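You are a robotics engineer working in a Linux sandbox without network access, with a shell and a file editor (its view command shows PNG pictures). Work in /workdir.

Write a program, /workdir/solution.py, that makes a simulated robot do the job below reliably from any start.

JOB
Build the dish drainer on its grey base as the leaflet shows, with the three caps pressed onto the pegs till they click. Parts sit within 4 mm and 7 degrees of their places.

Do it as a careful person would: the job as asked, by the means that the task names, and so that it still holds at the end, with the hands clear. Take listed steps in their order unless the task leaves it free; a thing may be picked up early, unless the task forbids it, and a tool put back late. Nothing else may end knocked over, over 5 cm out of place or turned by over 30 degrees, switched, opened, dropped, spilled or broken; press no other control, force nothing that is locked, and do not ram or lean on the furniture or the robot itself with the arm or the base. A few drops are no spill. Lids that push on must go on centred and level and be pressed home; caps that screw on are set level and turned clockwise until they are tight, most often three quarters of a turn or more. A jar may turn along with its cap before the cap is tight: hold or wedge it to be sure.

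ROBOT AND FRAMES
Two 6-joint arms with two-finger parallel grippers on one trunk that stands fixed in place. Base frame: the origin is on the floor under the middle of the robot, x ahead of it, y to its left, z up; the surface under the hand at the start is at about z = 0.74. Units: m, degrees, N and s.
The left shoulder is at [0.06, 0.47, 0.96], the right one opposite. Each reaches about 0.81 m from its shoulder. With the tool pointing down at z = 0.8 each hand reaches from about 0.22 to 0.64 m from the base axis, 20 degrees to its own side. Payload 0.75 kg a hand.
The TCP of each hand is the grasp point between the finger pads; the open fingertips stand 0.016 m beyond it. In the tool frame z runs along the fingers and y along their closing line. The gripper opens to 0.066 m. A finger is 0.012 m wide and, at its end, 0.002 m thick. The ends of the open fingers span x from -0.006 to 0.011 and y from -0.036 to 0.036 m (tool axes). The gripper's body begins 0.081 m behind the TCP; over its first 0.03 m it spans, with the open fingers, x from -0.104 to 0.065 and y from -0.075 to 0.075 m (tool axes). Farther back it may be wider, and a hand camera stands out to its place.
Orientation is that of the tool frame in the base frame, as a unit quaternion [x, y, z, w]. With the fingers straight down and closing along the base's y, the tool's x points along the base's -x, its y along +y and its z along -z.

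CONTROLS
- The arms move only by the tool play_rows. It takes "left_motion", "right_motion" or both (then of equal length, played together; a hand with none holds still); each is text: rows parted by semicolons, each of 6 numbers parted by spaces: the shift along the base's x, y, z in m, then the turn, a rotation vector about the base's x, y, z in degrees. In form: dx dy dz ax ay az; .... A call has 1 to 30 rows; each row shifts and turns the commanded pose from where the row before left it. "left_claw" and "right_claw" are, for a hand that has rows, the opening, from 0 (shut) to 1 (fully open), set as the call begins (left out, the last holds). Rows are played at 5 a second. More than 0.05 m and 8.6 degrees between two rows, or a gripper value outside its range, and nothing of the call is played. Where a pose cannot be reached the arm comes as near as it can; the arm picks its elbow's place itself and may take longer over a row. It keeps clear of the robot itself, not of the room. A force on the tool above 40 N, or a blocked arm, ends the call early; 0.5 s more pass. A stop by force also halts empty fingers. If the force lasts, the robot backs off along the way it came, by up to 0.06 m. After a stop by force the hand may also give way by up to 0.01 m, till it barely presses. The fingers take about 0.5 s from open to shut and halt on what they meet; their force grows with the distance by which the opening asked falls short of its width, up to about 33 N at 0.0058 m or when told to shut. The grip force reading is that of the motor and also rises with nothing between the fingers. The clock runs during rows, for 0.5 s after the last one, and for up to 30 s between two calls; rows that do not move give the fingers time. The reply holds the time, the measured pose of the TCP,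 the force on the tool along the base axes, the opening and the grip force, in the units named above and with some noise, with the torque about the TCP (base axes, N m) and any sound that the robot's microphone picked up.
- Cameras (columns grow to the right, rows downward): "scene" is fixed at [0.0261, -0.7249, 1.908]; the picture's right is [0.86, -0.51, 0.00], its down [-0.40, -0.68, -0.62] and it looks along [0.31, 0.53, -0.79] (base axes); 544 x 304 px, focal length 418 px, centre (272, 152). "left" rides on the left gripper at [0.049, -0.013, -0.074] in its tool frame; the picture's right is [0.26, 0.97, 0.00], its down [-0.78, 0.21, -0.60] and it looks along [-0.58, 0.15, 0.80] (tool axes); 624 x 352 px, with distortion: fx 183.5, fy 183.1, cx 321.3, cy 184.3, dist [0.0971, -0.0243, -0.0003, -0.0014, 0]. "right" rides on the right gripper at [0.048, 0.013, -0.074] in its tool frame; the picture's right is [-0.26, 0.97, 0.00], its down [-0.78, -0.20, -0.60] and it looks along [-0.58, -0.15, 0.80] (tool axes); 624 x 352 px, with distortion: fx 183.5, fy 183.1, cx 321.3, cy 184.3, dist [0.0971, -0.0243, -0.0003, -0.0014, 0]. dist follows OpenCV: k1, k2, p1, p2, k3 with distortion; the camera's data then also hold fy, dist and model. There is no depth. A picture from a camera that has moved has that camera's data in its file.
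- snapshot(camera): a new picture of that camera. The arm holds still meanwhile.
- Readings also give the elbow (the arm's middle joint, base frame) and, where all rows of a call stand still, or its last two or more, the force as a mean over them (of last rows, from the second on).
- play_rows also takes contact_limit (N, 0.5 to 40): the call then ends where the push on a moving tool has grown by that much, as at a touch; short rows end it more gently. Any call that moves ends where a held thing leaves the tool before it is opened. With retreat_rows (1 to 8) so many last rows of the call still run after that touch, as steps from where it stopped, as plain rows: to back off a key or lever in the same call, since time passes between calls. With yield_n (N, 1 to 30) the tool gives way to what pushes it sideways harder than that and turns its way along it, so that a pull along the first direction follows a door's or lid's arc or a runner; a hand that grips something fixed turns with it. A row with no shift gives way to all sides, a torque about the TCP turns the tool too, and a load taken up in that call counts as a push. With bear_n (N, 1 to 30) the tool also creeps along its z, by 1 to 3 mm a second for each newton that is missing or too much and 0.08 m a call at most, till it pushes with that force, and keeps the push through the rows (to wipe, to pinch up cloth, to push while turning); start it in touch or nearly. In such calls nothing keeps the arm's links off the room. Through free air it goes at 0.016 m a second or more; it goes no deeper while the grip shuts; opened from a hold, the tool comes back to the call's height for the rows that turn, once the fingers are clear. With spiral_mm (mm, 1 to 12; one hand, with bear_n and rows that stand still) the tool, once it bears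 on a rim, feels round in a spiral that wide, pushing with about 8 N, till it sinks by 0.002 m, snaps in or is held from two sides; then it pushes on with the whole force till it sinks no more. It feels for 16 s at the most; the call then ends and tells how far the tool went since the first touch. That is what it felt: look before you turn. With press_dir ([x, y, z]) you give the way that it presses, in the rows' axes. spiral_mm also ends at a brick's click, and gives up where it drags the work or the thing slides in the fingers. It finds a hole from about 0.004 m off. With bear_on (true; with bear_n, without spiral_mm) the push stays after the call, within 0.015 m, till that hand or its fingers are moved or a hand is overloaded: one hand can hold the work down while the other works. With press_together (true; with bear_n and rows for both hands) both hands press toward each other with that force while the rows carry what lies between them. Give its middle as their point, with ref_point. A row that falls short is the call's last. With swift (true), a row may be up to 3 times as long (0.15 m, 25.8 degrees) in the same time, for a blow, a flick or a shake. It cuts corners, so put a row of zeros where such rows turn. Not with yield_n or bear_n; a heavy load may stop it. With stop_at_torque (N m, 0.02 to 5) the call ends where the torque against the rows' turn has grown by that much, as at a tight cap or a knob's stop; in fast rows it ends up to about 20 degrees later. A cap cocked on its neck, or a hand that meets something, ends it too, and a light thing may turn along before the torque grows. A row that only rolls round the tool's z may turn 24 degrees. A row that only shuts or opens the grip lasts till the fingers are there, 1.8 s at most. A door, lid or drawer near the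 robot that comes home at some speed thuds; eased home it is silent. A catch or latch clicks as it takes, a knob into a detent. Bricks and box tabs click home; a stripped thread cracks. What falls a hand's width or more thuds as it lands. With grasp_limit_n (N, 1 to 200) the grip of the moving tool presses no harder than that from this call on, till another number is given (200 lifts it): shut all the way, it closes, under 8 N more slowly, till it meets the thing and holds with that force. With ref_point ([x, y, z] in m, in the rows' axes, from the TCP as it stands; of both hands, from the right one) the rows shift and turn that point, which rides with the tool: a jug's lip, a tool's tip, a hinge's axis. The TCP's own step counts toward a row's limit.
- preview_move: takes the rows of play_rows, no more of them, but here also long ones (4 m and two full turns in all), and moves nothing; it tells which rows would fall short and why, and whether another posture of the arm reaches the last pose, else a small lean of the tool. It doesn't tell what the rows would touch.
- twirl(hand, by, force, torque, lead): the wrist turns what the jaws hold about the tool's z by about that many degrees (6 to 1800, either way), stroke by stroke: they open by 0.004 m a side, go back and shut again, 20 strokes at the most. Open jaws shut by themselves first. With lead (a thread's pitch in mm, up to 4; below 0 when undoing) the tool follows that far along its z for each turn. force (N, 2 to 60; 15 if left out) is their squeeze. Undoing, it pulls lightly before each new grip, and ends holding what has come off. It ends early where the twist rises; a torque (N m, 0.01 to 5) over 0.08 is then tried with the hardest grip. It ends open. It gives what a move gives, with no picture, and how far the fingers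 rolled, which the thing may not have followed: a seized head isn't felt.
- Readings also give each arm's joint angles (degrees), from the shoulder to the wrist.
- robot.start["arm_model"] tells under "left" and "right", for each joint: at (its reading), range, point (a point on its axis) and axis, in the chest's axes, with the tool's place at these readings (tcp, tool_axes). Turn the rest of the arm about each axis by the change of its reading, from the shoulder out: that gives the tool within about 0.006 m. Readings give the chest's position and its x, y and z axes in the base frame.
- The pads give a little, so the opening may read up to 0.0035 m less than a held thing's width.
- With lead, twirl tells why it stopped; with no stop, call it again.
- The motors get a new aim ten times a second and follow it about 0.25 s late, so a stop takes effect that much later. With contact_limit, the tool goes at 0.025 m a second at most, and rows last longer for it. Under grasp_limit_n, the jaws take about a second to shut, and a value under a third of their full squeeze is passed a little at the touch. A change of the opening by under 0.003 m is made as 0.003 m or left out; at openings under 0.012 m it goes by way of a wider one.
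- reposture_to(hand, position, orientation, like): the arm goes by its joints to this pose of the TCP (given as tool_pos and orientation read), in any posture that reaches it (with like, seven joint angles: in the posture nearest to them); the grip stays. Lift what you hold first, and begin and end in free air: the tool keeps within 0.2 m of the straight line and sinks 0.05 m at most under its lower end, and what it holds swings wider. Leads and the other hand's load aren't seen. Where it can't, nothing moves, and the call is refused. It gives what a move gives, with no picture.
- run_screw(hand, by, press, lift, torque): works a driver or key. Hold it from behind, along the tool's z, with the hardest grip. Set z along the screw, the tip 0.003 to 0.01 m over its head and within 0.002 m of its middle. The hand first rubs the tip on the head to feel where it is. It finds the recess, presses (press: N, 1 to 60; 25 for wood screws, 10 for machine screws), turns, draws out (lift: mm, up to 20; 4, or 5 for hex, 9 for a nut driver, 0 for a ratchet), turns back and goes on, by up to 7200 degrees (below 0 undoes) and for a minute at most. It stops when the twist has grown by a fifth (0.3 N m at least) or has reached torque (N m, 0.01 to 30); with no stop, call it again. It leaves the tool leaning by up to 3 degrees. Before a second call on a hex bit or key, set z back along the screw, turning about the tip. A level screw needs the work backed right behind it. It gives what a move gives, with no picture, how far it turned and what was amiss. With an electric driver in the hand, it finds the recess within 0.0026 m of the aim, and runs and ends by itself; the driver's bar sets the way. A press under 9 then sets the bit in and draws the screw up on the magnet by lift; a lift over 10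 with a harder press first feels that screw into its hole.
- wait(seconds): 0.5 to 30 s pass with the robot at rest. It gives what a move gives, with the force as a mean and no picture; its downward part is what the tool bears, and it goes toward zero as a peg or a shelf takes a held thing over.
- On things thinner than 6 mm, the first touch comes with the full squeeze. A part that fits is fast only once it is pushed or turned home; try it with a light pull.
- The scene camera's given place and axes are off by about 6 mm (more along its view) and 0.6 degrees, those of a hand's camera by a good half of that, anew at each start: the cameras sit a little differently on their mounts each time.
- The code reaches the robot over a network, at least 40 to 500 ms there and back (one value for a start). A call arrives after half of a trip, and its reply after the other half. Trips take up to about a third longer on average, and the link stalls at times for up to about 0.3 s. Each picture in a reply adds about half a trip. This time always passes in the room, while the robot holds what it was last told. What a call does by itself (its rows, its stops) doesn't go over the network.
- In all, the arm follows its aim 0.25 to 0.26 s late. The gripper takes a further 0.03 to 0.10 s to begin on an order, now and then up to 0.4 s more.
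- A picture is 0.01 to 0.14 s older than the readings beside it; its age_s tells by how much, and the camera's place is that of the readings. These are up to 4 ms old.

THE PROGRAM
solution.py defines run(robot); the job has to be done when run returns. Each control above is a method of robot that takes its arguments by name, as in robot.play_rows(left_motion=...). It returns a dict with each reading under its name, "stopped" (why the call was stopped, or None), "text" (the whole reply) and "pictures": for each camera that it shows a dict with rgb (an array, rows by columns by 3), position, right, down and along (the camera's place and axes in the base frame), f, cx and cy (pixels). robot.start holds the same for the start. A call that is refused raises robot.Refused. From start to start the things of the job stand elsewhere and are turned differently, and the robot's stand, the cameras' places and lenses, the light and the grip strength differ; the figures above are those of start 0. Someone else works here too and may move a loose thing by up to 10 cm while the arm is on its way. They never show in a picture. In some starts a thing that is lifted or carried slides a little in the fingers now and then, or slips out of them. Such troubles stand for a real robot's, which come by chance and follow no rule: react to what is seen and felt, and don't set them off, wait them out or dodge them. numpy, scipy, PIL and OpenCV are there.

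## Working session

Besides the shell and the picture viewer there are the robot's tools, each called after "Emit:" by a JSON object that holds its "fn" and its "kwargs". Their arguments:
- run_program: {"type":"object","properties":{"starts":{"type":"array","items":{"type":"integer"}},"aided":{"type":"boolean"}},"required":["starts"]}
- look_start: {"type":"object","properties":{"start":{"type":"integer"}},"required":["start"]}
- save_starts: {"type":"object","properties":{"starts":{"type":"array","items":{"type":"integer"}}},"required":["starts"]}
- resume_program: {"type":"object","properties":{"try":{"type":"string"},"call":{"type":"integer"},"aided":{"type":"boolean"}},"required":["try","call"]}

Start 0 reads:
t: 0.0
left_tool_pos: [0.379, 0.1741, 0.9866]
left_orientation: [0.002, 1.0, 0.006, -0.008]
left_contact_force: [-0.1, -0.9, 0.1]
left_torque: [0.03, 0.04, -0.01]
left_finger_gap: 0.066
left_grasp_force: 0.1
left_joint angles: [42.8, 16.5, 0.0, 82.0, 0.1, 82.7, 42.5]
left_elbow: [0.165, 0.3728, 1.231]
right_tool_pos: [0.2736, -0.092, 1.0526]
right_orientation: [-0.003, 1.0, -0.009, -0.005]
right_contact_force: [0.9, -0.1, 0.0]
right_torque: [-0.04, -0.02, 0.02]
right_finger_gap: 0.066
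right_grasp_force: 0.1
right_joint angles: [60.5, 15.8, 0.0, 70.3, 0.1, 95.1, 60.1]
right_elbow: [0.129, -0.349, 1.2319]
chest position: [0.0, 0.0, 0.9598]
chest axes: [[1.0, 0.0, 0.0], [0.0, 1.0, 0.0], [0.0, 0.0, 1.0]]
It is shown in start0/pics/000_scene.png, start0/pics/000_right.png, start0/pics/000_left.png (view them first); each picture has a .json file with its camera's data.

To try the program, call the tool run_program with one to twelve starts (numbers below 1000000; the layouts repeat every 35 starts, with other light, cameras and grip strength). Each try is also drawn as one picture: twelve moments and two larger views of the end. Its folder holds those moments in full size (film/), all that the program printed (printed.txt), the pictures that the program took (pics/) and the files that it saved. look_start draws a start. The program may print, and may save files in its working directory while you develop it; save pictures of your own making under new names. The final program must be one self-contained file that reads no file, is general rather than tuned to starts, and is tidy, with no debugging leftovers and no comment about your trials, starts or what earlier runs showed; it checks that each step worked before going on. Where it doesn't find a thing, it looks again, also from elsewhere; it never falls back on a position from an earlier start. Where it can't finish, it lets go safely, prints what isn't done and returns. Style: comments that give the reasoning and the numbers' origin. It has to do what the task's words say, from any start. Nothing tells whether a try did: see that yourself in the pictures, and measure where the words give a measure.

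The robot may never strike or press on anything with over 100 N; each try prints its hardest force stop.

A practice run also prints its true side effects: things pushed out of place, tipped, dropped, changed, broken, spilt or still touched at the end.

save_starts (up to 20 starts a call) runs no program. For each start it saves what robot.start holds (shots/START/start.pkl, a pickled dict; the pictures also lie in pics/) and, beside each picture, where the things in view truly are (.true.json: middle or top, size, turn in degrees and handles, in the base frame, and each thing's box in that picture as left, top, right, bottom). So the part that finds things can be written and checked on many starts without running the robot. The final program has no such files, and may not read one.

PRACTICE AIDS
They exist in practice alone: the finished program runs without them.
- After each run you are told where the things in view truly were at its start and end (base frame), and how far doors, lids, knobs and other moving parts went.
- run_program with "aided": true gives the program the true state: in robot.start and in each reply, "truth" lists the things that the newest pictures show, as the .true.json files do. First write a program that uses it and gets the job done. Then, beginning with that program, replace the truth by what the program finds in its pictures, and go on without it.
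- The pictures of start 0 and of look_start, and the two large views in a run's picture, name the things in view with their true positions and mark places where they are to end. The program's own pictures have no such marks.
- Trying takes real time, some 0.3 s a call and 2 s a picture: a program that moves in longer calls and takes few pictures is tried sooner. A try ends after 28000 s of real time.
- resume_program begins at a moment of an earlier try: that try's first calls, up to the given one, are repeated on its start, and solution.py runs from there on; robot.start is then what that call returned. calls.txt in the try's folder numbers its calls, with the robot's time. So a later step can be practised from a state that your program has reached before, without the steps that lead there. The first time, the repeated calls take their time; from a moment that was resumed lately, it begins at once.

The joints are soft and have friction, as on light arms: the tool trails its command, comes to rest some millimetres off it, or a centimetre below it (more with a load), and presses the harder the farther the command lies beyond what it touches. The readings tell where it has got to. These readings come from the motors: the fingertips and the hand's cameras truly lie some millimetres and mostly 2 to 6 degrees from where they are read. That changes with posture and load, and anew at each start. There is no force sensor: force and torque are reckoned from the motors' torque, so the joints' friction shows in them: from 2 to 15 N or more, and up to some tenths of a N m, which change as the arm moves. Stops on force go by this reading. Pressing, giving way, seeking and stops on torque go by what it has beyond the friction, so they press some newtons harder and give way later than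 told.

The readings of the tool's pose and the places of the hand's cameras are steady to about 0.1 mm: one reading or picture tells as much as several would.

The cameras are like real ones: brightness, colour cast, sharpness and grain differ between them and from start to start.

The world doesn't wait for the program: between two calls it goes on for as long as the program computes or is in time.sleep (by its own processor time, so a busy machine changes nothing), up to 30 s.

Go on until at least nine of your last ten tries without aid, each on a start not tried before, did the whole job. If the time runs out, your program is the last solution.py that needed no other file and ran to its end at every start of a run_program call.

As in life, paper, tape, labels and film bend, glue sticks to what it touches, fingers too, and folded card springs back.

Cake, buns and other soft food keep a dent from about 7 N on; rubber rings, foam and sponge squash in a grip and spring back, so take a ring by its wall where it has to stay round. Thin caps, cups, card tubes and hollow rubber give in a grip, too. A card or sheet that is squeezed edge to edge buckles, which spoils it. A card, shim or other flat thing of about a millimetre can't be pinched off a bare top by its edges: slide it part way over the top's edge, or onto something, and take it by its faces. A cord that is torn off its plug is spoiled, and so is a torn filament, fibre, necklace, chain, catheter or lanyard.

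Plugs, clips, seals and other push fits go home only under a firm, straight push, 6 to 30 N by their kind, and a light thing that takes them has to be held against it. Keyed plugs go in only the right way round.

```bash
cd /workdir; ls -laR . | head -50; cat start0/pics/*.json; nproc; free -g; python3 -V
```

```text
.:
total 16
drwxr-xr-x  4 agent agent 4096 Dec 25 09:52 .
drwxr-xr-x 22 root  root  4096 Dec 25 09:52 ..
drwxr-xr-x  2 agent agent 4096 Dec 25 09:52 pics
drwxr-xr-x  3 agent agent 4096 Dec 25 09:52 start0

./pics:
total 8
drwxr-xr-x 2 agent agent 4096 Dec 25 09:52 .
drwxr-xr-x 4 agent agent 4096 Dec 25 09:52 ..

./start0:
total 12
drwxr-xr-x 3 agent agent 4096 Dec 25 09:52 .
drwxr-xr-x 4 agent agent 4096 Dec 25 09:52 ..
drwxr-xr-x 2 agent agent 4096 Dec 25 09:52 pics

./start0/pics:
total 836
drwxr-xr-x 2 agent agent   4096 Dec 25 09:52 .
drwxr-xr-x 3 agent agent   4096 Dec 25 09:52 ..
-rw-r--r-- 1 agent agent    276 Jan  1  1970 000_left.json
-rw-r--r-- 1 agent agent 275523 Jan  1  1970 000_left.png
-rw-r--r-- 1 agent agent    280 Jan  1  1970 000_right.json
-rw-r--r-- 1 agent agent 308700 Jan  1  1970 000_right.png
-rw-r--r-- 1 agent agent    197 Jan  1  1970 000_scene.json
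-rw-r--r-- 1 agent agent 243811 Jan  1  1970 000_scene.png
{"position": [0.3314, 0.1605, 1.0609], "right": [-0.2524, 0.9675, 0.0162], "down": [0.7855, 0.1951, 0.5873], "along": [0.565, 0.161, -0.8092], "f": 183.5, "cx": 321.3, "cy": 184.3, "fy": 183.1, "dist": [0.0971, -0.0243, -0.0003, -0.0014, 0], "model": "radial", "age_s": 0.081}{"position": [0.2267, -0.0778, 1.1274], "right": [0.2503, 0.968, -0.0199], "down": [0.7828, -0.1903, 0.5925], "along": [0.5697, -0.1638, -0.8053], "f": 183.5, "cx": 321.3, "cy": 184.3, "fy": 183.1, "dist": [0.0971, -0.0243, -0.0003, -0.0014, 0], "model": "radial", "age_s": 0.094}{"position": [0.0261, -0.7249, 1.908], "right": [0.8624, -0.5062, 0.0], "down": [-0.3975, -0.6772, -0.6192], "along": [0.3135, 0.534, -0.7852], "f": 417.6, "cx": 272.0, "cy": 152.0, "age_s": 0.085}2
               total        used        free      shared  buff/cache   available
Mem:               3           0           3           0           0           3
Swap:              0           0           0
Python 3.13.15
```

View /workdir/start0/pics/000_scene.png

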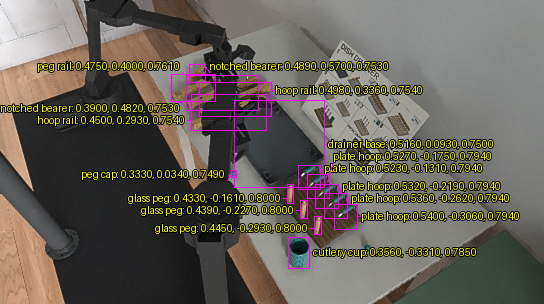

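View /workdir/start0/pics/000_right.png

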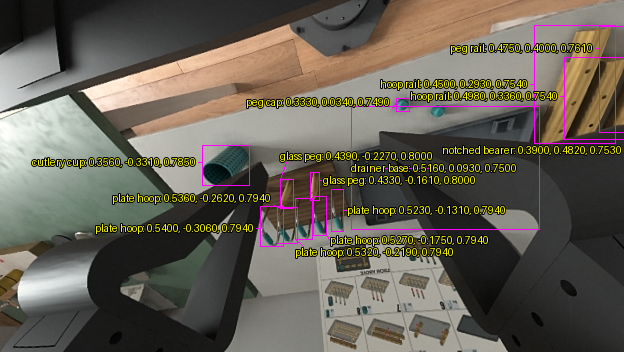

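View /workdir/start0/pics/000_left.png

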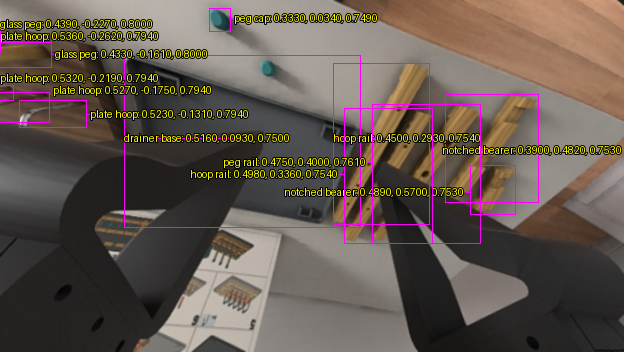

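Emit:
{"fn": "save_starts", "kwargs": {"starts": [0,1,2,3,4,5,6,7,8,9,10,11,12,13,14,15,16,17,18,19]}}

```text
shots/0: start.pkl, pics/000_scene.true.json, pics/000_right.true.json, pics/000_left.true.json
shots/1: start.pkl, pics/000_scene.true.json, pics/000_right.true.json, pics/000_left.true.json
shots/2: start.pkl, pics/000_scene.true.json, pics/000_right.true.json, pics/000_left.true.json
shots/3: start.pkl, pics/000_scene.true.json, pics/000_right.true.json, pics/000_left.true.json
shots/4: start.pkl, pics/000_scene.true.json, pics/000_right.true.json, pics/000_left.true.json
shots/5: start.pkl, pics/000_scene.true.json, pics/000_right.true.json, pics/000_left.true.json
shots/6: start.pkl, pics/000_scene.true.json, pics/000_right.true.json, pics/000_left.true.json
shots/7: start.pkl, pics/000_scene.true.json, pics/000_right.true.json, pics/000_left.true.json
shots/8: start.pkl, pics/000_scene.true.json, pics/000_right.true.json, pics/000_left.true.json
shots/9: start.pkl, pics/000_scene.true.json, pics/000_right.true.json, pics/000_left.true.json
shots/10: start.pkl, pics/000_scene.true.json, pics/000_right.true.json, pics/000_left.true.json
shots/11: start.pkl, pics/000_scene.true.json, pics/000_right.true.json, pics/000_left.true.json
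shots/12: start.pkl, pics/000_scene.true.json, pics/000_right.true.json, pics/000_left.true.json
shots/13: start.pkl, pics/000_scene.true.json, pics/000_right.true.json, pics/000_left.true.json
shots/14: start.pkl, pics/000_scene.true.json, pics/000_right.true.json, pics/000_left.true.json
shots/15: start.pkl, pics/000_scene.true.json, pics/000_right.true.json, pics/000_left.true.json
shots/16: start.pkl, pics/000_scene.true.json, pics/000_right.true.json, pics/000_left.true.json
shots/17: start.pkl, pics/000_scene.true.json, pics/000_right.true.json, pics/000_left.true.json
shots/18: start.pkl, pics/000_scene.true.json, pics/000_right.true.json, pics/000_left.true.json
shots/19: start.pkl, pics/000_scene.true.json, pics/000_right.true.json, pics/000_left.true.json
```

Emit:
{"fn": "save_starts", "kwargs": {"starts": [20,21,22,23,24,25,26,27,28,29,30,31,32,33,34]}}

```text
shots/20: start.pkl, pics/000_scene.true.json, pics/000_right.true.json, pics/000_left.true.json
shots/21: start.pkl, pics/000_scene.true.json, pics/000_right.true.json, pics/000_left.true.json
shots/22: start.pkl, pics/000_scene.true.json, pics/000_right.true.json, pics/000_left.true.json
shots/23: start.pkl, pics/000_scene.true.json, pics/000_right.true.json, pics/000_left.true.json
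shots/24: start.pkl, pics/000_scene.true.json, pics/000_right.true.json, pics/000_left.true.json
shots/25: start.pkl, pics/000_scene.true.json, pics/000_right.true.json, pics/000_left.true.json
shots/26: start.pkl, pics/000_scene.true.json, pics/000_right.true.json, pics/000_left.true.json
shots/27: start.pkl, pics/000_scene.true.json, pics/000_right.true.json, pics/000_left.true.json
shots/28: start.pkl, pics/000_scene.true.json, pics/000_right.true.json, pics/000_left.true.json
shots/29: start.pkl, pics/000_scene.true.json, pics/000_right.true.json, pics/000_left.true.json
shots/30: start.pkl, pics/000_scene.true.json, pics/000_right.true.json, pics/000_left.true.json
shots/31: start.pkl, pics/000_scene.true.json, pics/000_right.true.json, pics/000_left.true.json
shots/32: start.pkl, pics/000_scene.true.json, pics/000_right.true.json, pics/000_left.true.json
shots/33: start.pkl, pics/000_scene.true.json, pics/000_right.true.json, pics/000_left.true.json
shots/34: start.pkl, pics/000_scene.true.json, pics/000_right.true.json, pics/000_left.true.json
```

```bash
cd /workdir; ls -R shots/0; cat shots/0/pics/000_scene.true.json; python3 -c "
import pickle
s=pickle.load(open('shots/0/start.pkl','rb'))
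for k,v in s.items():
    if k!='pictures': print(k,v)
print({c:{k:(v if k!='rgb' else v.shape) for k,v in p.items()} for c,p in s['pictures'].items()})
"; pip list 2>/dev/null
```

```text
shots/0:
pics
start.pkl

shots/0/pics:
000_left.json
000_left.png
000_left.true.json
000_right.json
000_right.png
000_right.true.json
000_scene.json
000_scene.png
000_scene.true.json
{"time_s": 0.0, "things": [{"name": "drainer base", "centre": [0.516, 0.093, 0.75], "size": [0.33, 0.23, 0.02], "yaw": -89.0, "tilt": 0, "foot_top_z": [0.74, 0.76], "box": [234, 100, 324, 187]}, {"name": "notched bearer", "centre": [0.489, 0.57, 0.753], "size": [0.02, 0.2, 0.026], "yaw": -70.0, "tilt": 0, "foot_top_z": [0.74, 0.766], "box": [189, 64, 205, 82]}, {"name": "notched bearer", "centre": [0.39, 0.482, 0.753], "size": [0.02, 0.2, 0.026], "yaw": -82.0, "tilt": 0, "foot_top_z": [0.74, 0.766], "box": [171, 74, 215, 101]}, {"name": "hoop rail", "centre": [0.45, 0.293, 0.754], "size": [0.3, 0.022, 0.028], "yaw": -1.0, "tilt": 0, "foot_top_z": [0.74, 0.768], "box": [191, 94, 266, 130]}, {"name": "hoop rail", "centre": [0.498, 0.336, 0.754], "size": [0.3, 0.022, 0.028], "yaw": 0.0, "tilt": 0, "foot_top_z": [0.74, 0.768], "box": [199, 82, 271, 116]}, {"name": "peg rail", "centre": [0.475, 0.4, 0.761], "size": [0.3, 0.022, 0.043], "yaw": 0.0, "tilt": 0, "foot_top_z": [0.74, 0.783], "box": [186, 75, 258, 110]}, {"name": "plate hoop", "centre": [0.523, -0.131, 0.794], "size": [0.013, 0.084, 0.098], "yaw": -85.0, "tilt": 0, "foot_top_z": [0.745, 0.843], "box": [298, 165, 320, 189]}, {"name": "plate hoop", "centre": [0.527, -0.175, 0.794], "size": [0.013, 0.084, 0.098], "yaw": -85.0, "tilt": 0, "foot_top_z": [0.745, 0.843], "box": [307, 174, 329, 198]}, {"name": "plate hoop", "centre": [0.532, -0.219, 0.794],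 "size": [0.013, 0.084, 0.098], "yaw": -85.0, "tilt": 0, "foot_top_z": [0.745, 0.843], "box": [315, 184, 338, 208]}, {"name": "plate hoop", "centre": [0.536, -0.262, 0.794], "size": [0.013, 0.084, 0.098], "yaw": -85.0, "tilt": 0, "foot_top_z": [0.745, 0.843], "box": [324, 193, 347, 218]}, {"name": "plate hoop", "centre": [0.54, -0.306, 0.794], "size": [0.013, 0.084, 0.098], "yaw": -85.0, "tilt": 0, "foot_top_z": [0.745, 0.843], "box": [334, 204, 357, 229]}, {"name": "glass peg", "centre": [0.433, -0.161, 0.8], "size": [0.014, 0.014, 0.11], "yaw": -85.0, "tilt": 0, "foot_top_z": [0.745, 0.855], "box": [287, 184, 293, 203]}, {"name": "glass peg", "centre": [0.439, -0.227, 0.8], "size": [0.014, 0.014, 0.11], "yaw": -85.0, "tilt": 0, "foot_top_z": [0.745, 0.855], "box": [300, 200, 307, 218]}, {"name": "glass peg", "centre": [0.445, -0.293, 0.8], "size": [0.014, 0.014, 0.11], "yaw": -85.0, "tilt": 0, "foot_top_z": [0.745, 0.855], "box": [314, 216, 321, 234]}, {"name": "cutlery cup", "centre": [0.356, -0.331, 0.785], "size": [0.055, 0.055, 0.089], "yaw": -171.0, "tilt": 0, "foot_top_z": [0.74, 0.829], "box": [288, 237, 309, 268]}, {"name": "peg cap", "centre": [0.333, 0.034, 0.749], "size": [0.018, 0.018, 0.018], "yaw": -47.0, "tilt": 0, "foot_top_z": [0.74, 0.758], "box": [231, 170, 236, 177]}]}stopped None
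text t: 0.0
left_tool_pos: [0.379, 0.1741, 0.9866]
left_orientation: [0.002, 1.0, 0.006, -0.008]
left_contact_force: [-0.1, -0.9, 0.1]
left_torque: [0.03, 0.04, -0.01]
left_finger_gap: 0.066
left_grasp_force: 0.1
left_joint angles: [42.8, 16.5, 0.0, 82.0, 0.1, 82.7, 42.5]
left_elbow: [0.165, 0.3728, 1.231]
right_tool_pos: [0.2736, -0.092, 1.0526]
right_orientation: [-0.003, 1.0, -0.009, -0.005]
right_contact_force: [0.9, -0.1, 0.0]
right_torque: [-0.04, -0.02, 0.02]
right_finger_gap: 0.066
right_grasp_force: 0.1
right_joint angles: [60.5, 15.8, 0.0, 70.3, 0.1, 95.1, 60.1]
right_elbow: [0.129, -0.349, 1.2319]
chest position: [0.0, 0.0, 0.9598]
chest axes: [[1.0, 0.0, 0.0], [0.0, 1.0, 0.0], [0.0, 0.0, 1.0]]
t 0.0
left_tool_pos [0.379, 0.1741, 0.9866]
left_orientation [0.002, 1.0, 0.006, -0.008]
left_contact_force [-0.1, -0.9, 0.1]
left_torque [0.03, 0.04, -0.01]
left_finger_gap 0.066
left_grasp_force 0.1
left_joint angles [42.8, 16.5, 0.0, 82.0, 0.1, 82.7, 42.5]
left_elbow [0.165, 0.3728, 1.231]
right_tool_pos [0.2736, -0.092, 1.0526]
right_orientation [-0.003, 1.0, -0.009, -0.005]
right_contact_force [0.9, -0.1, 0.0]
right_torque [-0.04, -0.02, 0.02]
right_finger_gap 0.066
right_grasp_force 0.1
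right_joint angles [60.5, 15.8, 0.0, 70.3, 0.1, 95.1, 60.1]
right_elbow [0.129, -0.349, 1.2319]
chest position [0.0, 0.0, 0.9598]
chest axes [[1.0, 0.0, 0.0], [0.0, 1.0, 0.0], [0.0, 0.0, 1.0]]
arm_model {'left': {'at': [42.8, 16.53, 0.0, 81.98, 0.13, 82.68, 42.53], 'range': [[-175.0, 175.0], [-104.0, 70.0], [0.0, 0.0], [2.0, 178.0], [-175.0, 175.0], [-105.0, 126.0], [-175.0, 175.0]], 'point': [[0.06, 0.47, -0.048], [0.06, 0.47, 0.0], [0.06, 0.47, 0.0], [0.1645, 0.3732, 0.2706], [0.3097, 0.2388, 0.241], [0.3822, 0.1716, 0.2262], [0.3805, 0.1729, 0.1215]], 'axis': [[0.0, 0.0, -1.0], [0.6794, 0.7337, 0.0], [0.0, 0.0, 0.0], [0.6794, 0.7337, 0.0], [-0.7257, 0.6719, 0.1481], [0.6792, 0.734, -0.0022], [0.0168, -0.0126, 0.9998]], 'slides': [False, False, False, False, False, False, False], 'tcp': [0.3789, 0.1741, 0.0265], 'tool_axes': [[-0.9999, 0.0036, 0.016], [0.0038, 0.9999, 0.0125], [-0.016, 0.0126, -0.9998]]}, 'right': {'at': [60.5, 15.83, 0.0, 70.34, 0.08, 95.06, 60.14], 'range': [[-175.0, 175.0], [-104.0, 70.0], [0.0, 0.0], [2.0, 178.0], [-175.0, 175.0], [-105.0, 126.0], [-175.0, 175.0]], 'point': [[0.06, -0.47, -0.0481], [0.06, -0.47, 0.0], [0.06, -0.47, 0.0], [0.1285, -0.3489, 0.2724], [0.2268, -0.1752, 0.2857], [0.2759, -0.0884, 0.2924], [0.2747, -0.0903, 0.1877]], 'axis': [[0.0, 0.0, 1.0], [-0.8703, 0.4925, 0.0], [0.0, 0.0, 0.0], [-0.8703, 0.4925, 0.0], [0.4914, 0.8684, 0.0668], [-0.8704, 0.4924, 0.0014], [-0.0118, -0.018, -0.9998]], 'slides': [False, False, False, False, False, False, False], 'tcp': [0.2736, -0.092, 0.0927], 'tool_axes': [[-0.9999, -0.0055, 0.0111], [-0.0057, 0.9998, -0.0179], [-0.011, -0.018, -0.9998]]}}
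{'scene': {'position': array([ 0.0261, -0.7249,  1.908 ]), 'right': array([ 0.8624, -0.5062,  0.    ]), 'down': array([-0.3975, -0.6772, -0.6192]), 'along': array([ 0.3135,  0.534 , -0.7852]), 'f': 417.6, 'cx': 272.0, 'cy': 152.0, 'age_s': 0.085, 'rgb': (304, 544, 3)}, 'right': {'position': array([ 0.2267, -0.0778,  1.1274]), 'right': array([ 0.2503,  0.968 , -0.0199]), 'down': array([ 0.7828, -0.1903,  0.5925]), 'along': array([ 0.5697, -0.1638, -0.8053]), 'f': 183.5, 'cx': 321.3, 'cy': 184.3, 'fy': 183.1, 'dist': array([ 0.0971, -0.0243, -0.0003, -0.0014,  0.    ]), 'model': 'radial', 'age_s': 0.094, 'rgb': (352, 624, 3)}, 'left': {'position': array([0.3314, 0.1605, 1.0609]), 'right': array([-0.2524,  0.9675,  0.0162]), 'down': array([0.7855, 0.1951, 0.5873]), 'along': array([ 0.565 ,  0.161 , -0.8092]), 'f': 183.5, 'cx': 321.3, 'cy': 184.3, 'fy': 183.1, 'dist': array([ 0.0971, -0.0243, -0.0003, -0.0014,  0.    ]), 'model': 'radial', 'age_s': 0.081, 'rgb': (352, 624, 3)}}
```

```bash
cd /workdir; python3 -c "
import numpy,scipy,cv2,PIL;print(numpy.__version__,scipy.__version__,cv2.__version__,PIL.__version__)
"; python3 -c "import matplotlib" ; which gcc g++ cc; mkdir -p tmp; cat > tools.py <<'E'
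import cv2,numpy as np,json,pickle,glob,os
def up(src,dst,k=3,box=None):
    im=cv2.imread(src)
    if box: im=im[box[1]:box[3],box[0]:box[2]]
    cv2.imwrite(dst,cv2.resize(im,None,fx=k,fy=k,interpolation=cv2.INTER_CUBIC))
def sheet(files,dst,cols=2,k=1,box=None,label=True):
    ims=[]
    for f in files:
        im=cv2.imread(f) if isinstance(f,str) else f
        if box: im=im[box[1]:box[3],box[0]:box[2]]
        if k!=1: im=cv2.resize(im,None,fx=k,fy=k,interpolation=cv2.INTER_CUBIC)
        im=im.copy()
        if label and isinstance(f,str): cv2.putText(im,'/'.join(f.split('/')[-3:]).replace('/pics',''),(3,12),0,0.4,(0,255,255),1)
        ims.append(im)
    h=max(i.shape[0] for i in ims);w=max(i.shape[1] for i in ims)
    rows=(len(ims)+cols-1)//cols
    S=np.zeros((rows*h,cols*w,3),np.uint8)
    for n,i in enumerate(ims): S[n//cols*h:n//cols*h+i.shape[0],n%cols*w:n%cols*w+i.shape[1]]=i
    cv2.imwrite(dst,S)
E
python3 -c "
from tools import *
up('shots/0/pics/000_scene.png','tmp/a.png',3)
sheet(['shots/%d/pics/000_scene.png'%i for i in range(12)],'tmp/b.png',3)
up('shots/0/pics/000_right.png','tmp/c.png',3)
"
```

```text
2.3.5 1.16.1 4.12.0 12.3.0Traceback (most recent call last):
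  File "<string>", line 1, in <module>
    import matplotlib
ModuleNotFoundError: No module named 'matplotlib'
which: no gcc in (/usr/local/sbin:/usr/local/bin:/usr/sbin:/usr/bin:/sbin:/bin)
which: no g++ in (/usr/local/sbin:/usr/local/bin:/usr/sbin:/usr/bin:/sbin:/bin)
which: no cc in (/usr/local/sbin:/usr/local/bin:/usr/sbin:/usr/bin:/sbin:/bin)
```

View /workdir/tmp/a.png

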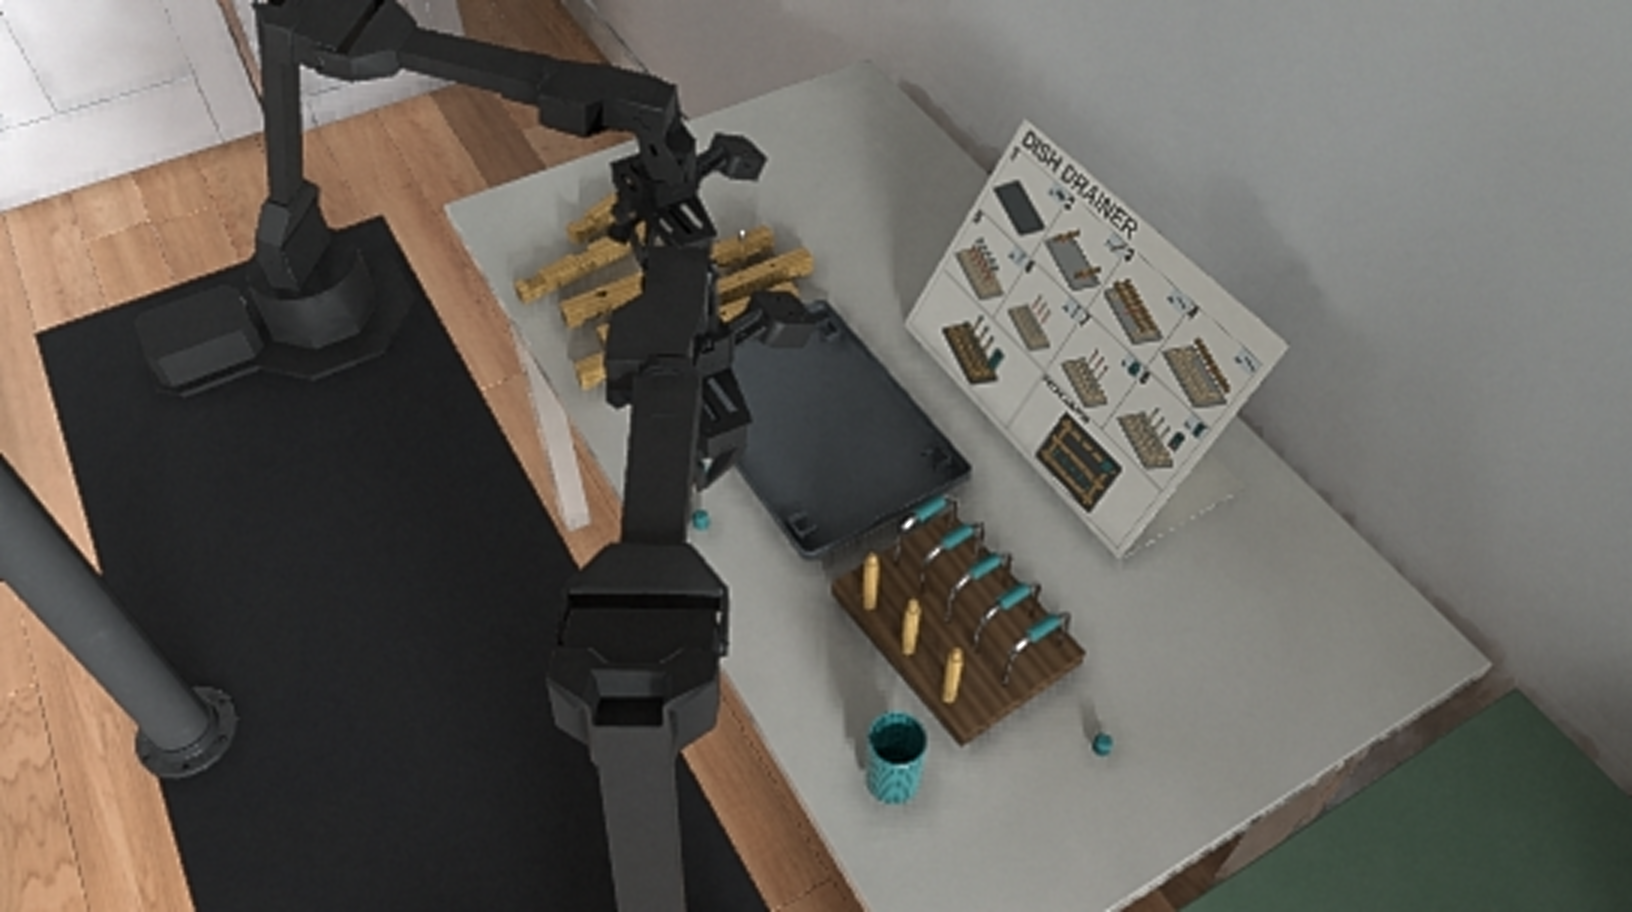

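View /workdir/tmp/b.png

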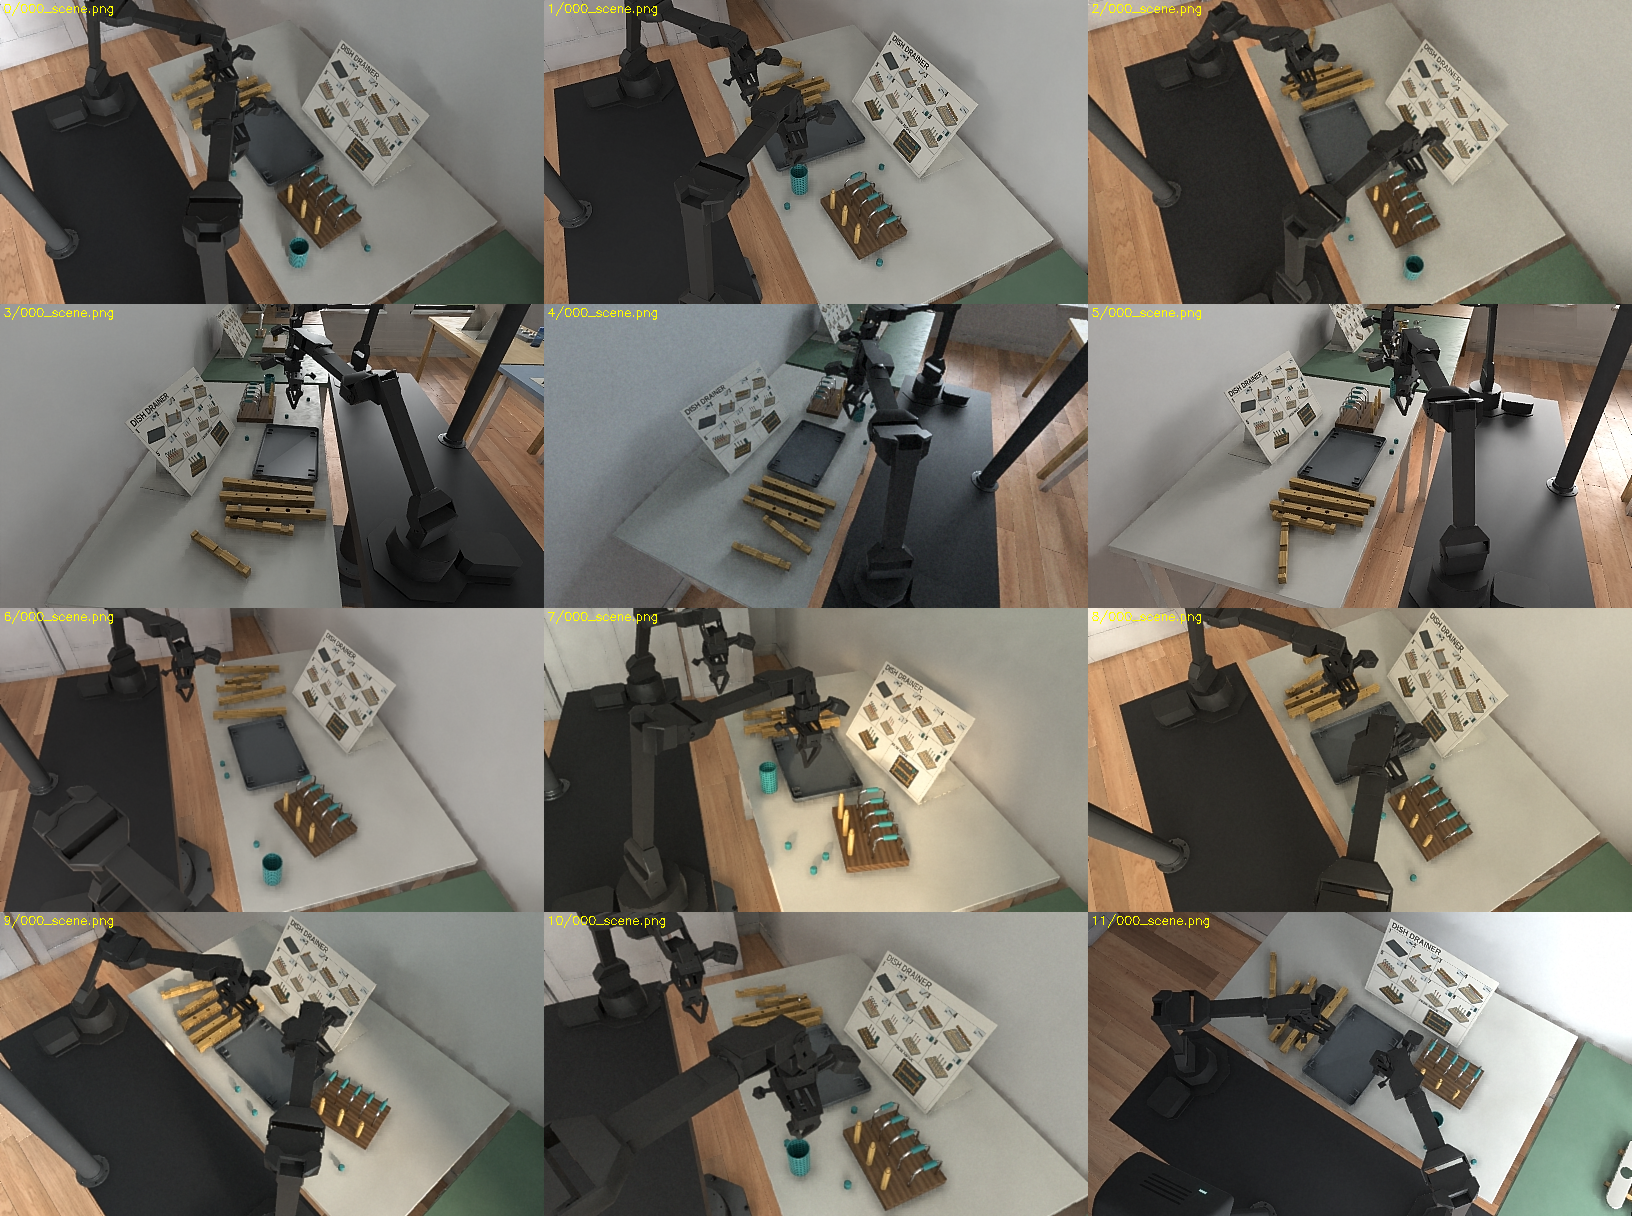

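View /workdir/tmp/c.png

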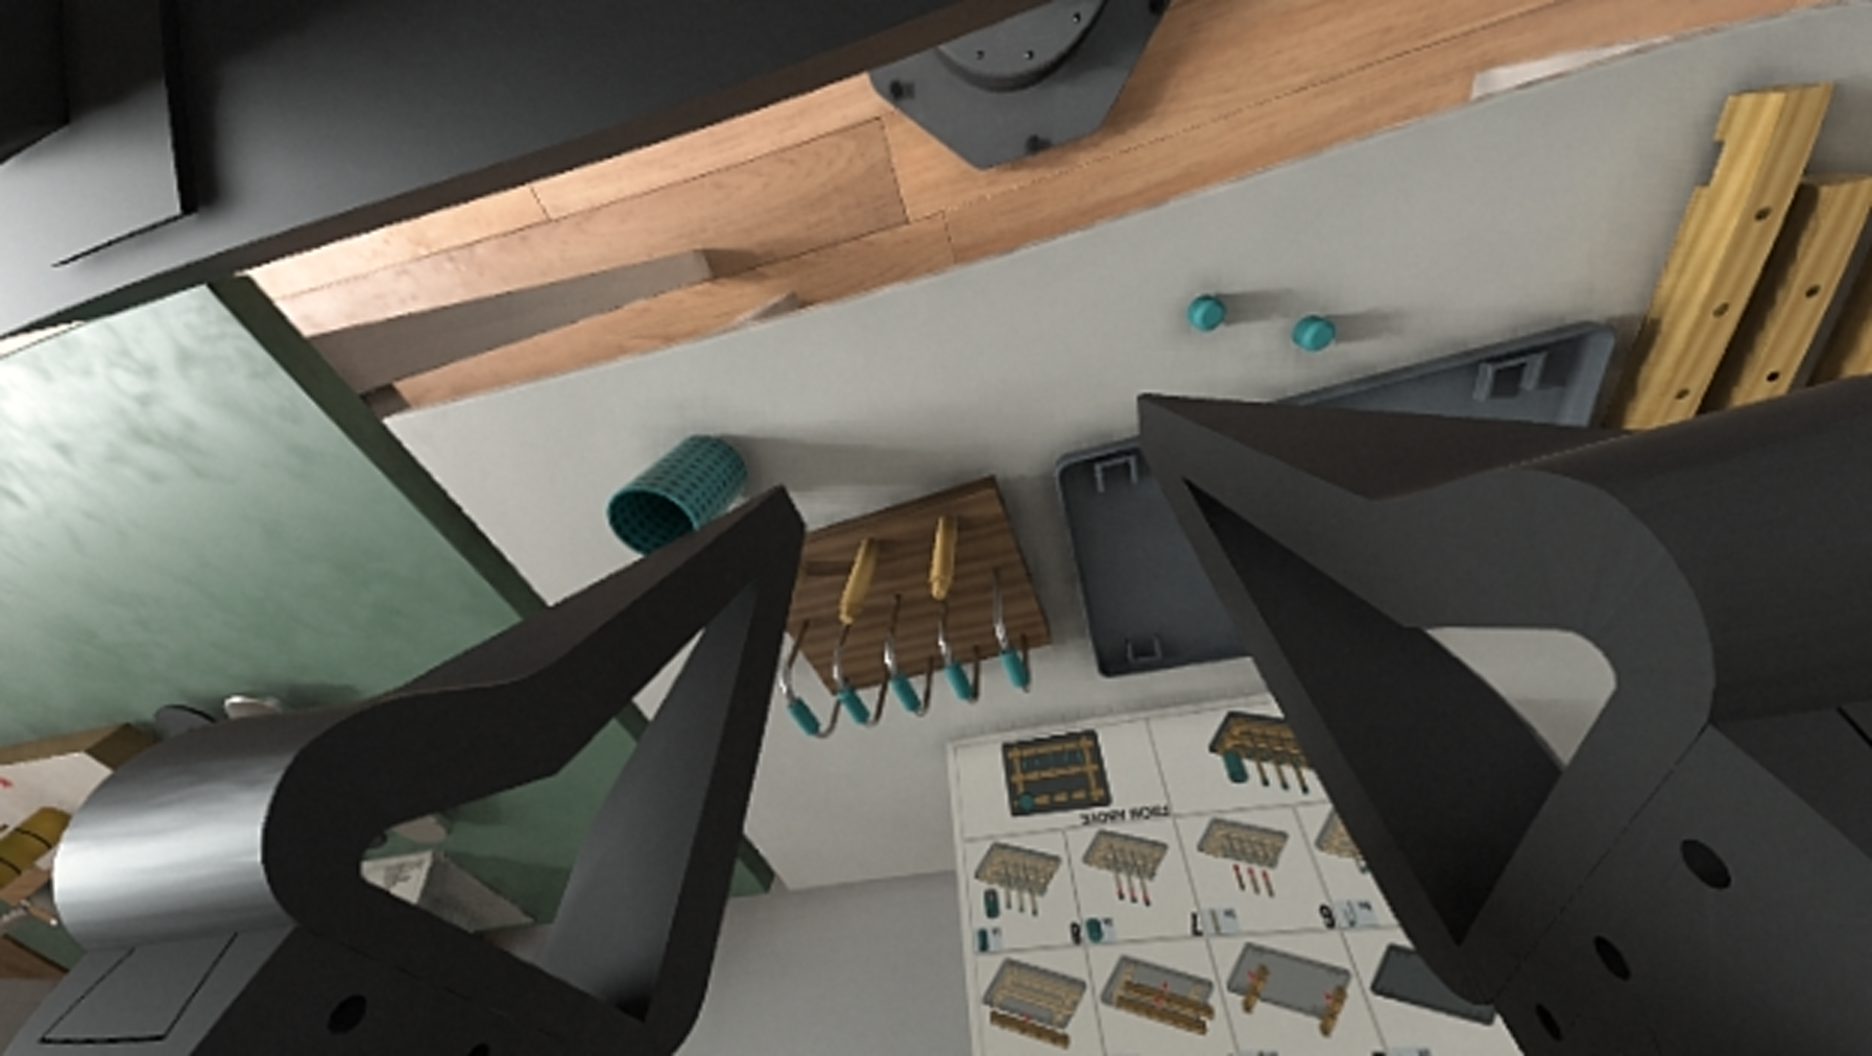

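```bash
cd /workdir; cat > tmp/lay.py <<'E'
import json,pickle,numpy as np
for s in range(35):
    T={}
    for c in ('scene','left','right'):
        for t in json.load(open(f'shots/{s}/pics/000_{c}.true.json'))['things']:
            T[(t['name'],tuple(t['centre']))]=t
    st=pickle.load(open(f'shots/{s}/start.pkl','rb'))
    o=f"{s}: "
    for n in ('drainer base','notched bearer','hoop rail','peg rail','cutlery cup','peg cap'):
        o+=n.split()[0][:3]+n.split()[1][:1]+' '+' '.join('(%d,%d,%d)'%(t['centre'][0]*1000,t['centre'][1]*1000,t['yaw']) if n not in('cutlery cup','peg cap') else '(%d,%d)'%(t['centre'][0]*1000,t['centre'][1]*1000) for k,t in T.items() if k[0]==n)+' '
    h=[t for k,t in T.items() if k[0]=='plate hoop']
    p=[t for k,t in T.items() if k[0]=='glass peg']
    o+='hoops%d %s %d pegs%d'%(len(h),np.round(np.mean([t['centre'] for t in h],0)*1000) if h else '',h[0]['yaw'] if h else 0,len(p))
    o+=' z0 %.3f'%min(t['foot_top_z'][0] for t in T.values())
    oth=set(k[0] for k in T)-{'drainer base','notched bearer','hoop rail','peg rail','cutlery cup','peg cap','plate hoop','glass peg'}
    print(o,oth or '', 'chest',st['chest position'][2], 'sh',st['arm_model']['left']['point'][1][:2])
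S={}
for s in range(35):
    for c in ('scene','left','right'):
        for t in json.load(open(f'shots/{s}/pics/000_{c}.true.json'))['things']:
            S.setdefault(t['name'],set()).add(tuple(t['size'])+(t['tilt'],))
print(S)
E
python3 tmp/lay.py
```

```text
0: drab (516,93,-89) notb (489,570,-70) (390,482,-82) hoor (450,293,-1) (498,336,0) pegr (475,400,0) cutc (356,-331) pegc (333,34) hoops5 [ 532. -219.  794.] -85 pegs3 z0 0.740  chest 0.9598 sh [0.06, 0.47]
1: drab (542,83,180) notb (555,384,-79) (596,524,44) hoor (503,230,2) (564,281,2) pegr (558,328,0) cutc (418,-115) pegc (518,-445) hoops5 [ 573. -294.  794.] -85 pegs3 z0 0.740  chest 0.9601 sh [0.06, 0.47]
2: drab (395,-8,-93) notb (408,345,-91) (465,483,148) hoor (474,197,-1) (451,258,-1) pegr (425,300,0) cutc (399,-529) pegc (562,-89) hoops5 [ 498. -332.  794.] -89 pegs3 z0 0.740  chest 0.96 sh [0.06, 0.47]
3: drab (364,-19,-93) notb (438,351,-95) (533,445,59) hoor (430,192,-5) (425,245,0) pegr (393,299,1) cutc (485,-543) pegc (383,-276) hoops5 [ 552. -333.  794.] -90 pegs3 z0 0.740  chest 0.9598 sh [0.06, 0.47]
4: drab (459,38,-92) notb (370,420,-103) (410,515,-87) hoor (407,253,0) (433,302,2) pegr (426,356,1) cutc (325,-261) pegc (286,-378) hoops5 [ 535. -318.  794.] -86 pegs3 z0 0.740  chest 0.9602 sh [0.06, 0.47]
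5: drab (516,-60,-93) notb (520,305,-90) (527,424,-156) hoor (488,147,-2) (498,199,3) pegr (499,257,3) cutc (452,-608) pegc (357,-146) hoops5 [ 577. -365.  794.] -87 pegs3 z0 0.740  chest 0.9599 sh [0.06, 0.47]
6: drab (524,45,-88) notb (502,455,-98) (547,507,-91) hoor (511,267,-9) (547,380,-177) pegr (567,583,166) cutc (421,-437) pegc (361,-36) hoops5 [ 625. -273.  794.] -71 pegs3 z0 0.740  chest 0.9601 sh [0.06, 0.47]
7: drab (564,-13,-92) notb (490,340,-92) (502,447,-68) hoor (583,199,-2) (525,245,0) pegr (641,285,180) cutc (393,-81) pegc (469,-396) hoops5 [ 631. -370.  794.] -100 pegs3 z0 0.740  chest 0.9602 sh [0.06, 0.47]
8: drab (450,106,176) notb (392,455,99) (523,589,-73) hoor (469,292,0) (410,338,-2) pegr (415,389,1) cutc (294,-136) pegc (337,-361) hoops5 [ 510. -235.  794.] -90 pegs3 z0 0.740  chest 0.96 sh [0.06, 0.47]
9: drab (428,0,-90) notb (411,372,90) (410,463,70) hoor (424,202,1) (425,245,0) pegr (438,310,-2) cutc (311,-291) pegc (341,-426) hoops5 [ 521. -304.  794.] -77 pegs3 z0 0.740  chest 0.9601 sh [0.06, 0.47]
10: drab (567,44,-89) notb (581,409,-102) (525,502,78) hoor (516,237,0) (547,295,-5) pegr (525,350,0) cutc (399,-257) pegc (600,-162) hoops5 [ 648. -326.  794.] -90 pegs3 z0 0.740  chest 0.9599 sh [0.06, 0.47]
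11: drab (411,72,177) notb (442,409,-89) (511,513,125) hoor (465,247,-2) (425,295,0) pegr (438,361,3) cutc (340,-294) pegc (262,-319) hoops5 [ 551. -247.  794.] -92 pegs3 z0 0.740  chest 0.9599 sh [0.06, 0.47]
12: drab (389,-59,-87) notb (450,352,-97) (351,444,83) hoor (413,151,-3) (421,206,1) pegr (429,266,0) cutc (313,-281) pegc (325,-538) hoops5 [ 546. -374.  794.] -86 pegs3 z0 0.740  chest 0.96 sh [0.06, 0.47]
13: drab (403,-21,-97) notb (486,396,-86) (339,473,-84) hoor (403,195,3) (375,245,0) pegr (406,294,-3) cutc (293,-523) pegc  hoops5 [ 431. -351.  794.] -97 pegs3 z0 0.740 {'hoop holder'} chest 0.9599 sh [0.06, 0.47]
14: drab (422,58,166) notb (519,470,86) (445,610,114) hoor (489,276,2) (505,353,1) pegr (481,396,-1) cutc (349,-208) pegc (340,-270) hoops5 [ 516. -236.  794.] -83 pegs3 z0 0.740  chest 0.9602 sh [0.06, 0.47]
15: drab (504,138,-86) notb (482,494,-91) (444,636,30) hoor (509,346,3) (532,398,-2) pegr (513,442,1) cutc (551,-351) pegc (411,-262) hoops5 [ 592. -168.  794.] -88 pegs3 z0 0.740  chest 0.96 sh [0.06, 0.47]
16: drab (436,-20,-92) notb (420,355,-90) (441,416,97) hoor (420,221,-4) (417,514,19) pegr (405,293,5) cutc (326,-245) pegc (517,-534) hoops5 [ 541. -325.  794.] -84 pegs3 z0 0.740  chest 0.96 sh [0.06, 0.47]
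17: drab (396,100,8) notb (315,506,-84) (526,579,-134) hoor (365,319,-14) (366,400,-2) pegr (375,450,0) cutc (282,-383) pegc (311,-196) hoops5 [ 473. -200.  794.] -101 pegs3 z0 0.740  chest 0.96 sh [0.06, 0.47]
18: drab (550,14,-6) notb (459,409,-84) (549,516,100) hoor (505,248,2) (525,295,0) pegr (521,359,0) cutc (487,-502) pegc (444,-197) hoops5 [ 635. -292.  794.] -76 pegs3 z0 0.740  chest 0.9601 sh [0.06, 0.47]
19: drab (570,-20,-93) notb (526,386,-92) (507,504,-35) hoor (531,199,-2) (621,260,0) pegr (553,308,1) cutc (408,-276) pegc (388,-144) hoops5 [ 603. -337.  794.] -98 pegs3 z0 0.740  chest 0.9598 sh [0.06, 0.47]
20: drab (433,54,-87) notb (442,625,-94) (437,532,-80) hoor (428,266,-6) (403,333,-3) pegr (376,411,9) cutc (283,-272) pegc (269,-88) hoops5 [ 524. -275.  794.] -101 pegs3 z0 0.740  chest 0.96 sh [0.06, 0.47]
21: drab (508,-9,91) notb (486,356,-86) (415,498,163) hoor (463,197,0) (456,249,4) pegr (546,313,0) cutc (381,-492) pegc (386,-310) hoops5 [ 603. -340.  794.] -90 pegs3 z0 0.740  chest 0.9601 sh [0.06, 0.47]
22: drab (412,-81,-89) notb (482,330,-85) (326,381,-92) hoor (425,141,1) (407,233,-166) pegr (443,442,175) cutc (370,-374) pegc (354,-446) hoops5 [ 556. -413.  794.] -95 pegs3 z0 0.740  chest 0.9598 sh [0.06, 0.47]
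23: drab (623,98,-90) notb (570,505,-90) (599,553,92) hoor (621,330,1) (439,142,-92) pegr (576,435,10) cutc (427,-205) pegc (470,-94) hoops5 [ 642. -202.  794.] -90 pegs3 z0 0.740  chest 0.9602 sh [0.06, 0.47]
24: drab (539,-64,-88) notb (485,434,66) (592,335,-100) hoor (553,146,1) (525,200,4) pegr (521,273,-2) cutc (367,-289) pegc (426,-401) hoops5 [ 611. -415.  794.] -114 pegs3 z0 0.740  chest 0.9599 sh [0.06, 0.47]
25: drab (559,135,-86) notb (486,505,-85) (534,619,-111) hoor (538,342,-2) (566,391,-2) pegr (626,443,0) cutc (448,-352) pegc (379,184) hoops5 [ 616. -178.  794.] -89 pegs3 z0 0.740  chest 0.96 sh [0.06, 0.47]
26: drab (417,69,-4) notb (483,249,-90) (420,587,-128) hoor (416,295,1) (425,350,-2) pegr (448,398,-1) cutc (264,-215) pegc (357,-97) hoops5 [ 510. -219.  794.] -91 pegs3 z0 0.740  chest 0.9599 sh [0.06, 0.47]
27: drab (444,142,-88) notb (370,647,75) (429,583,-91) hoor (425,340,0) (425,416,0) pegr (495,499,-175) cutc (351,-372) pegc (266,42) hoops5 [ 471. -180.  794.] -94 pegs3 z0 0.740  chest 0.9602 sh [0.06, 0.47]
28: drab (414,-9,-6) notb (447,517,103) (320,412,79) hoor (444,168,-4) (407,234,5) pegr (476,319,7) cutc (312,-366) pegc (278,-227) hoops5 [ 548. -310.  794.] -100 pegs3 z0 0.740  chest 0.9599 sh [0.06, 0.47]
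29: drab (429,61,89) notb (356,584,-85) (367,515,-83) hoor (417,303,-2) (409,359,-1) pegr (437,448,-4) cutc (339,-377) pegc (358,-216) hoops5 [ 532. -267.  794.] -92 pegs3 z0 0.740  chest 0.96 sh [0.06, 0.47]
30: drab (543,126,-84) notb (491,503,90) (643,563,79) hoor (512,335,-2) (493,407,-1) pegr (525,450,0) cutc (441,-405) pegc (373,176) hoops5 [ 651. -197.  794.] -91 pegs3 z0 0.740  chest 0.9599 sh [0.06, 0.47]
31: drab (528,-16,89) notb (460,351,-91) (668,481,-154) hoor (503,196,4) (529,246,0) pegr (510,309,1) cutc (582,-508) pegc (361,-344) hoops5 [ 610. -335.  794.] -90 pegs3 z0 0.740  chest 0.96 sh [0.06, 0.47]
32: drab (372,120,-4) notb (304,472,-91) (501,551,-65) hoor (389,287,1) (389,343,1) pegr (385,402,1) cutc (562,-376) pegc (220,-99) hoops5 [ 407. -158.  794.] -68 pegs3 z0 0.740  chest 0.9599 sh [0.06, 0.47]
33: drab (597,39,-92) notb (616,404,-84) (473,527,-49) hoor (582,241,1) (656,291,-1) pegr (603,335,-1) cutc (741,-362) pegc (450,-241) hoops5 [ 612. -270.  794.] -85 pegs3 z0 0.740  chest 0.96 sh [0.06, 0.47]
34: drab (436,53,84) notb (370,405,-90) (358,515,-124) hoor (218,97,88) (399,278,8) pegr (411,360,-180) cutc (260,-187) pegc (346,-166) hoops5 [ 508. -323.  794.] -96 pegs3 z0 0.740  chest 0.9599 sh [0.06, 0.47]
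{'drainer base': {(0.33, 0.23, 0.02, 0)}, 'notched bearer': {(0.02, 0.2, 0.026, 0)}, 'hoop rail': {(0.3, 0.022, 0.028, 0)}, 'peg rail': {(0.3, 0.022, 0.043, 0)}, 'plate hoop': {(0.013, 0.084, 0.098, 0)}, 'glass peg': {(0.014, 0.014, 0.11, 0)}, 'cutlery cup': {(0.055, 0.055, 0.089, 0)}, 'peg cap': {(0.018, 0.018, 0.018, 0)}, 'hoop holder': {(0.22, 0.165, 0.024, 0)}}
```

Emit:
{"fn": "look_start", "kwargs": {"start": 6}}

```text
t: 0.0
left_tool_pos: [0.2812, 0.0698, 1.047]
left_orientation: [0.004, 1.0, 0.009, -0.005]
left_contact_force: [0.1, 1.2, 0.7]
left_torque: [0.0, 0.0, 0.0]
left_finger_gap: 0.066
left_grasp_force: 0.1
left_joint angles: [61.0, 20.9, 0.0, 63.8, 0.1, 96.5, 60.6]
left_elbow: [0.139, 0.3281, 1.2189]
right_tool_pos: [0.2886, -0.749, 0.9682]
right_orientation: [0.001, 1.0, 0.01, -0.009]
right_contact_force: [-0.1, -0.5, 0.2]
right_torque: [-0.02, -0.03, 0.02]
right_finger_gap: 0.066
right_grasp_force: 0.0
right_joint angles: [-50.6, 3.8, 0.0, 103.1, -0.1, 74.7, -50.5]
right_elbow: [0.1099, -0.531, 1.2552]
chest position: [0.0, -0.0, 0.9601]
chest axes: [[1.0, -0.0002, 0.0], [0.0002, 1.0, 0.0], [0.0, 0.0, 1.0]]
pictures: runs/003_start6/pics/000_scene.png, runs/003_start6/pics/000_right.png, runs/003_start6/pics/000_left.png
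```

```bash
cd /workdir; python3 -c "
from tools import *
sheet(['shots/%d/pics/000_scene.png'%i for i in range(12,24)],'tmp/a.png',3)
sheet(['shots/%d/pics/000_scene.png'%i for i in range(24,35)],'tmp/b.png',3)
"; ls; ls pics
```

```text
pics
runs
shots
start0
tmp
tools.py
```

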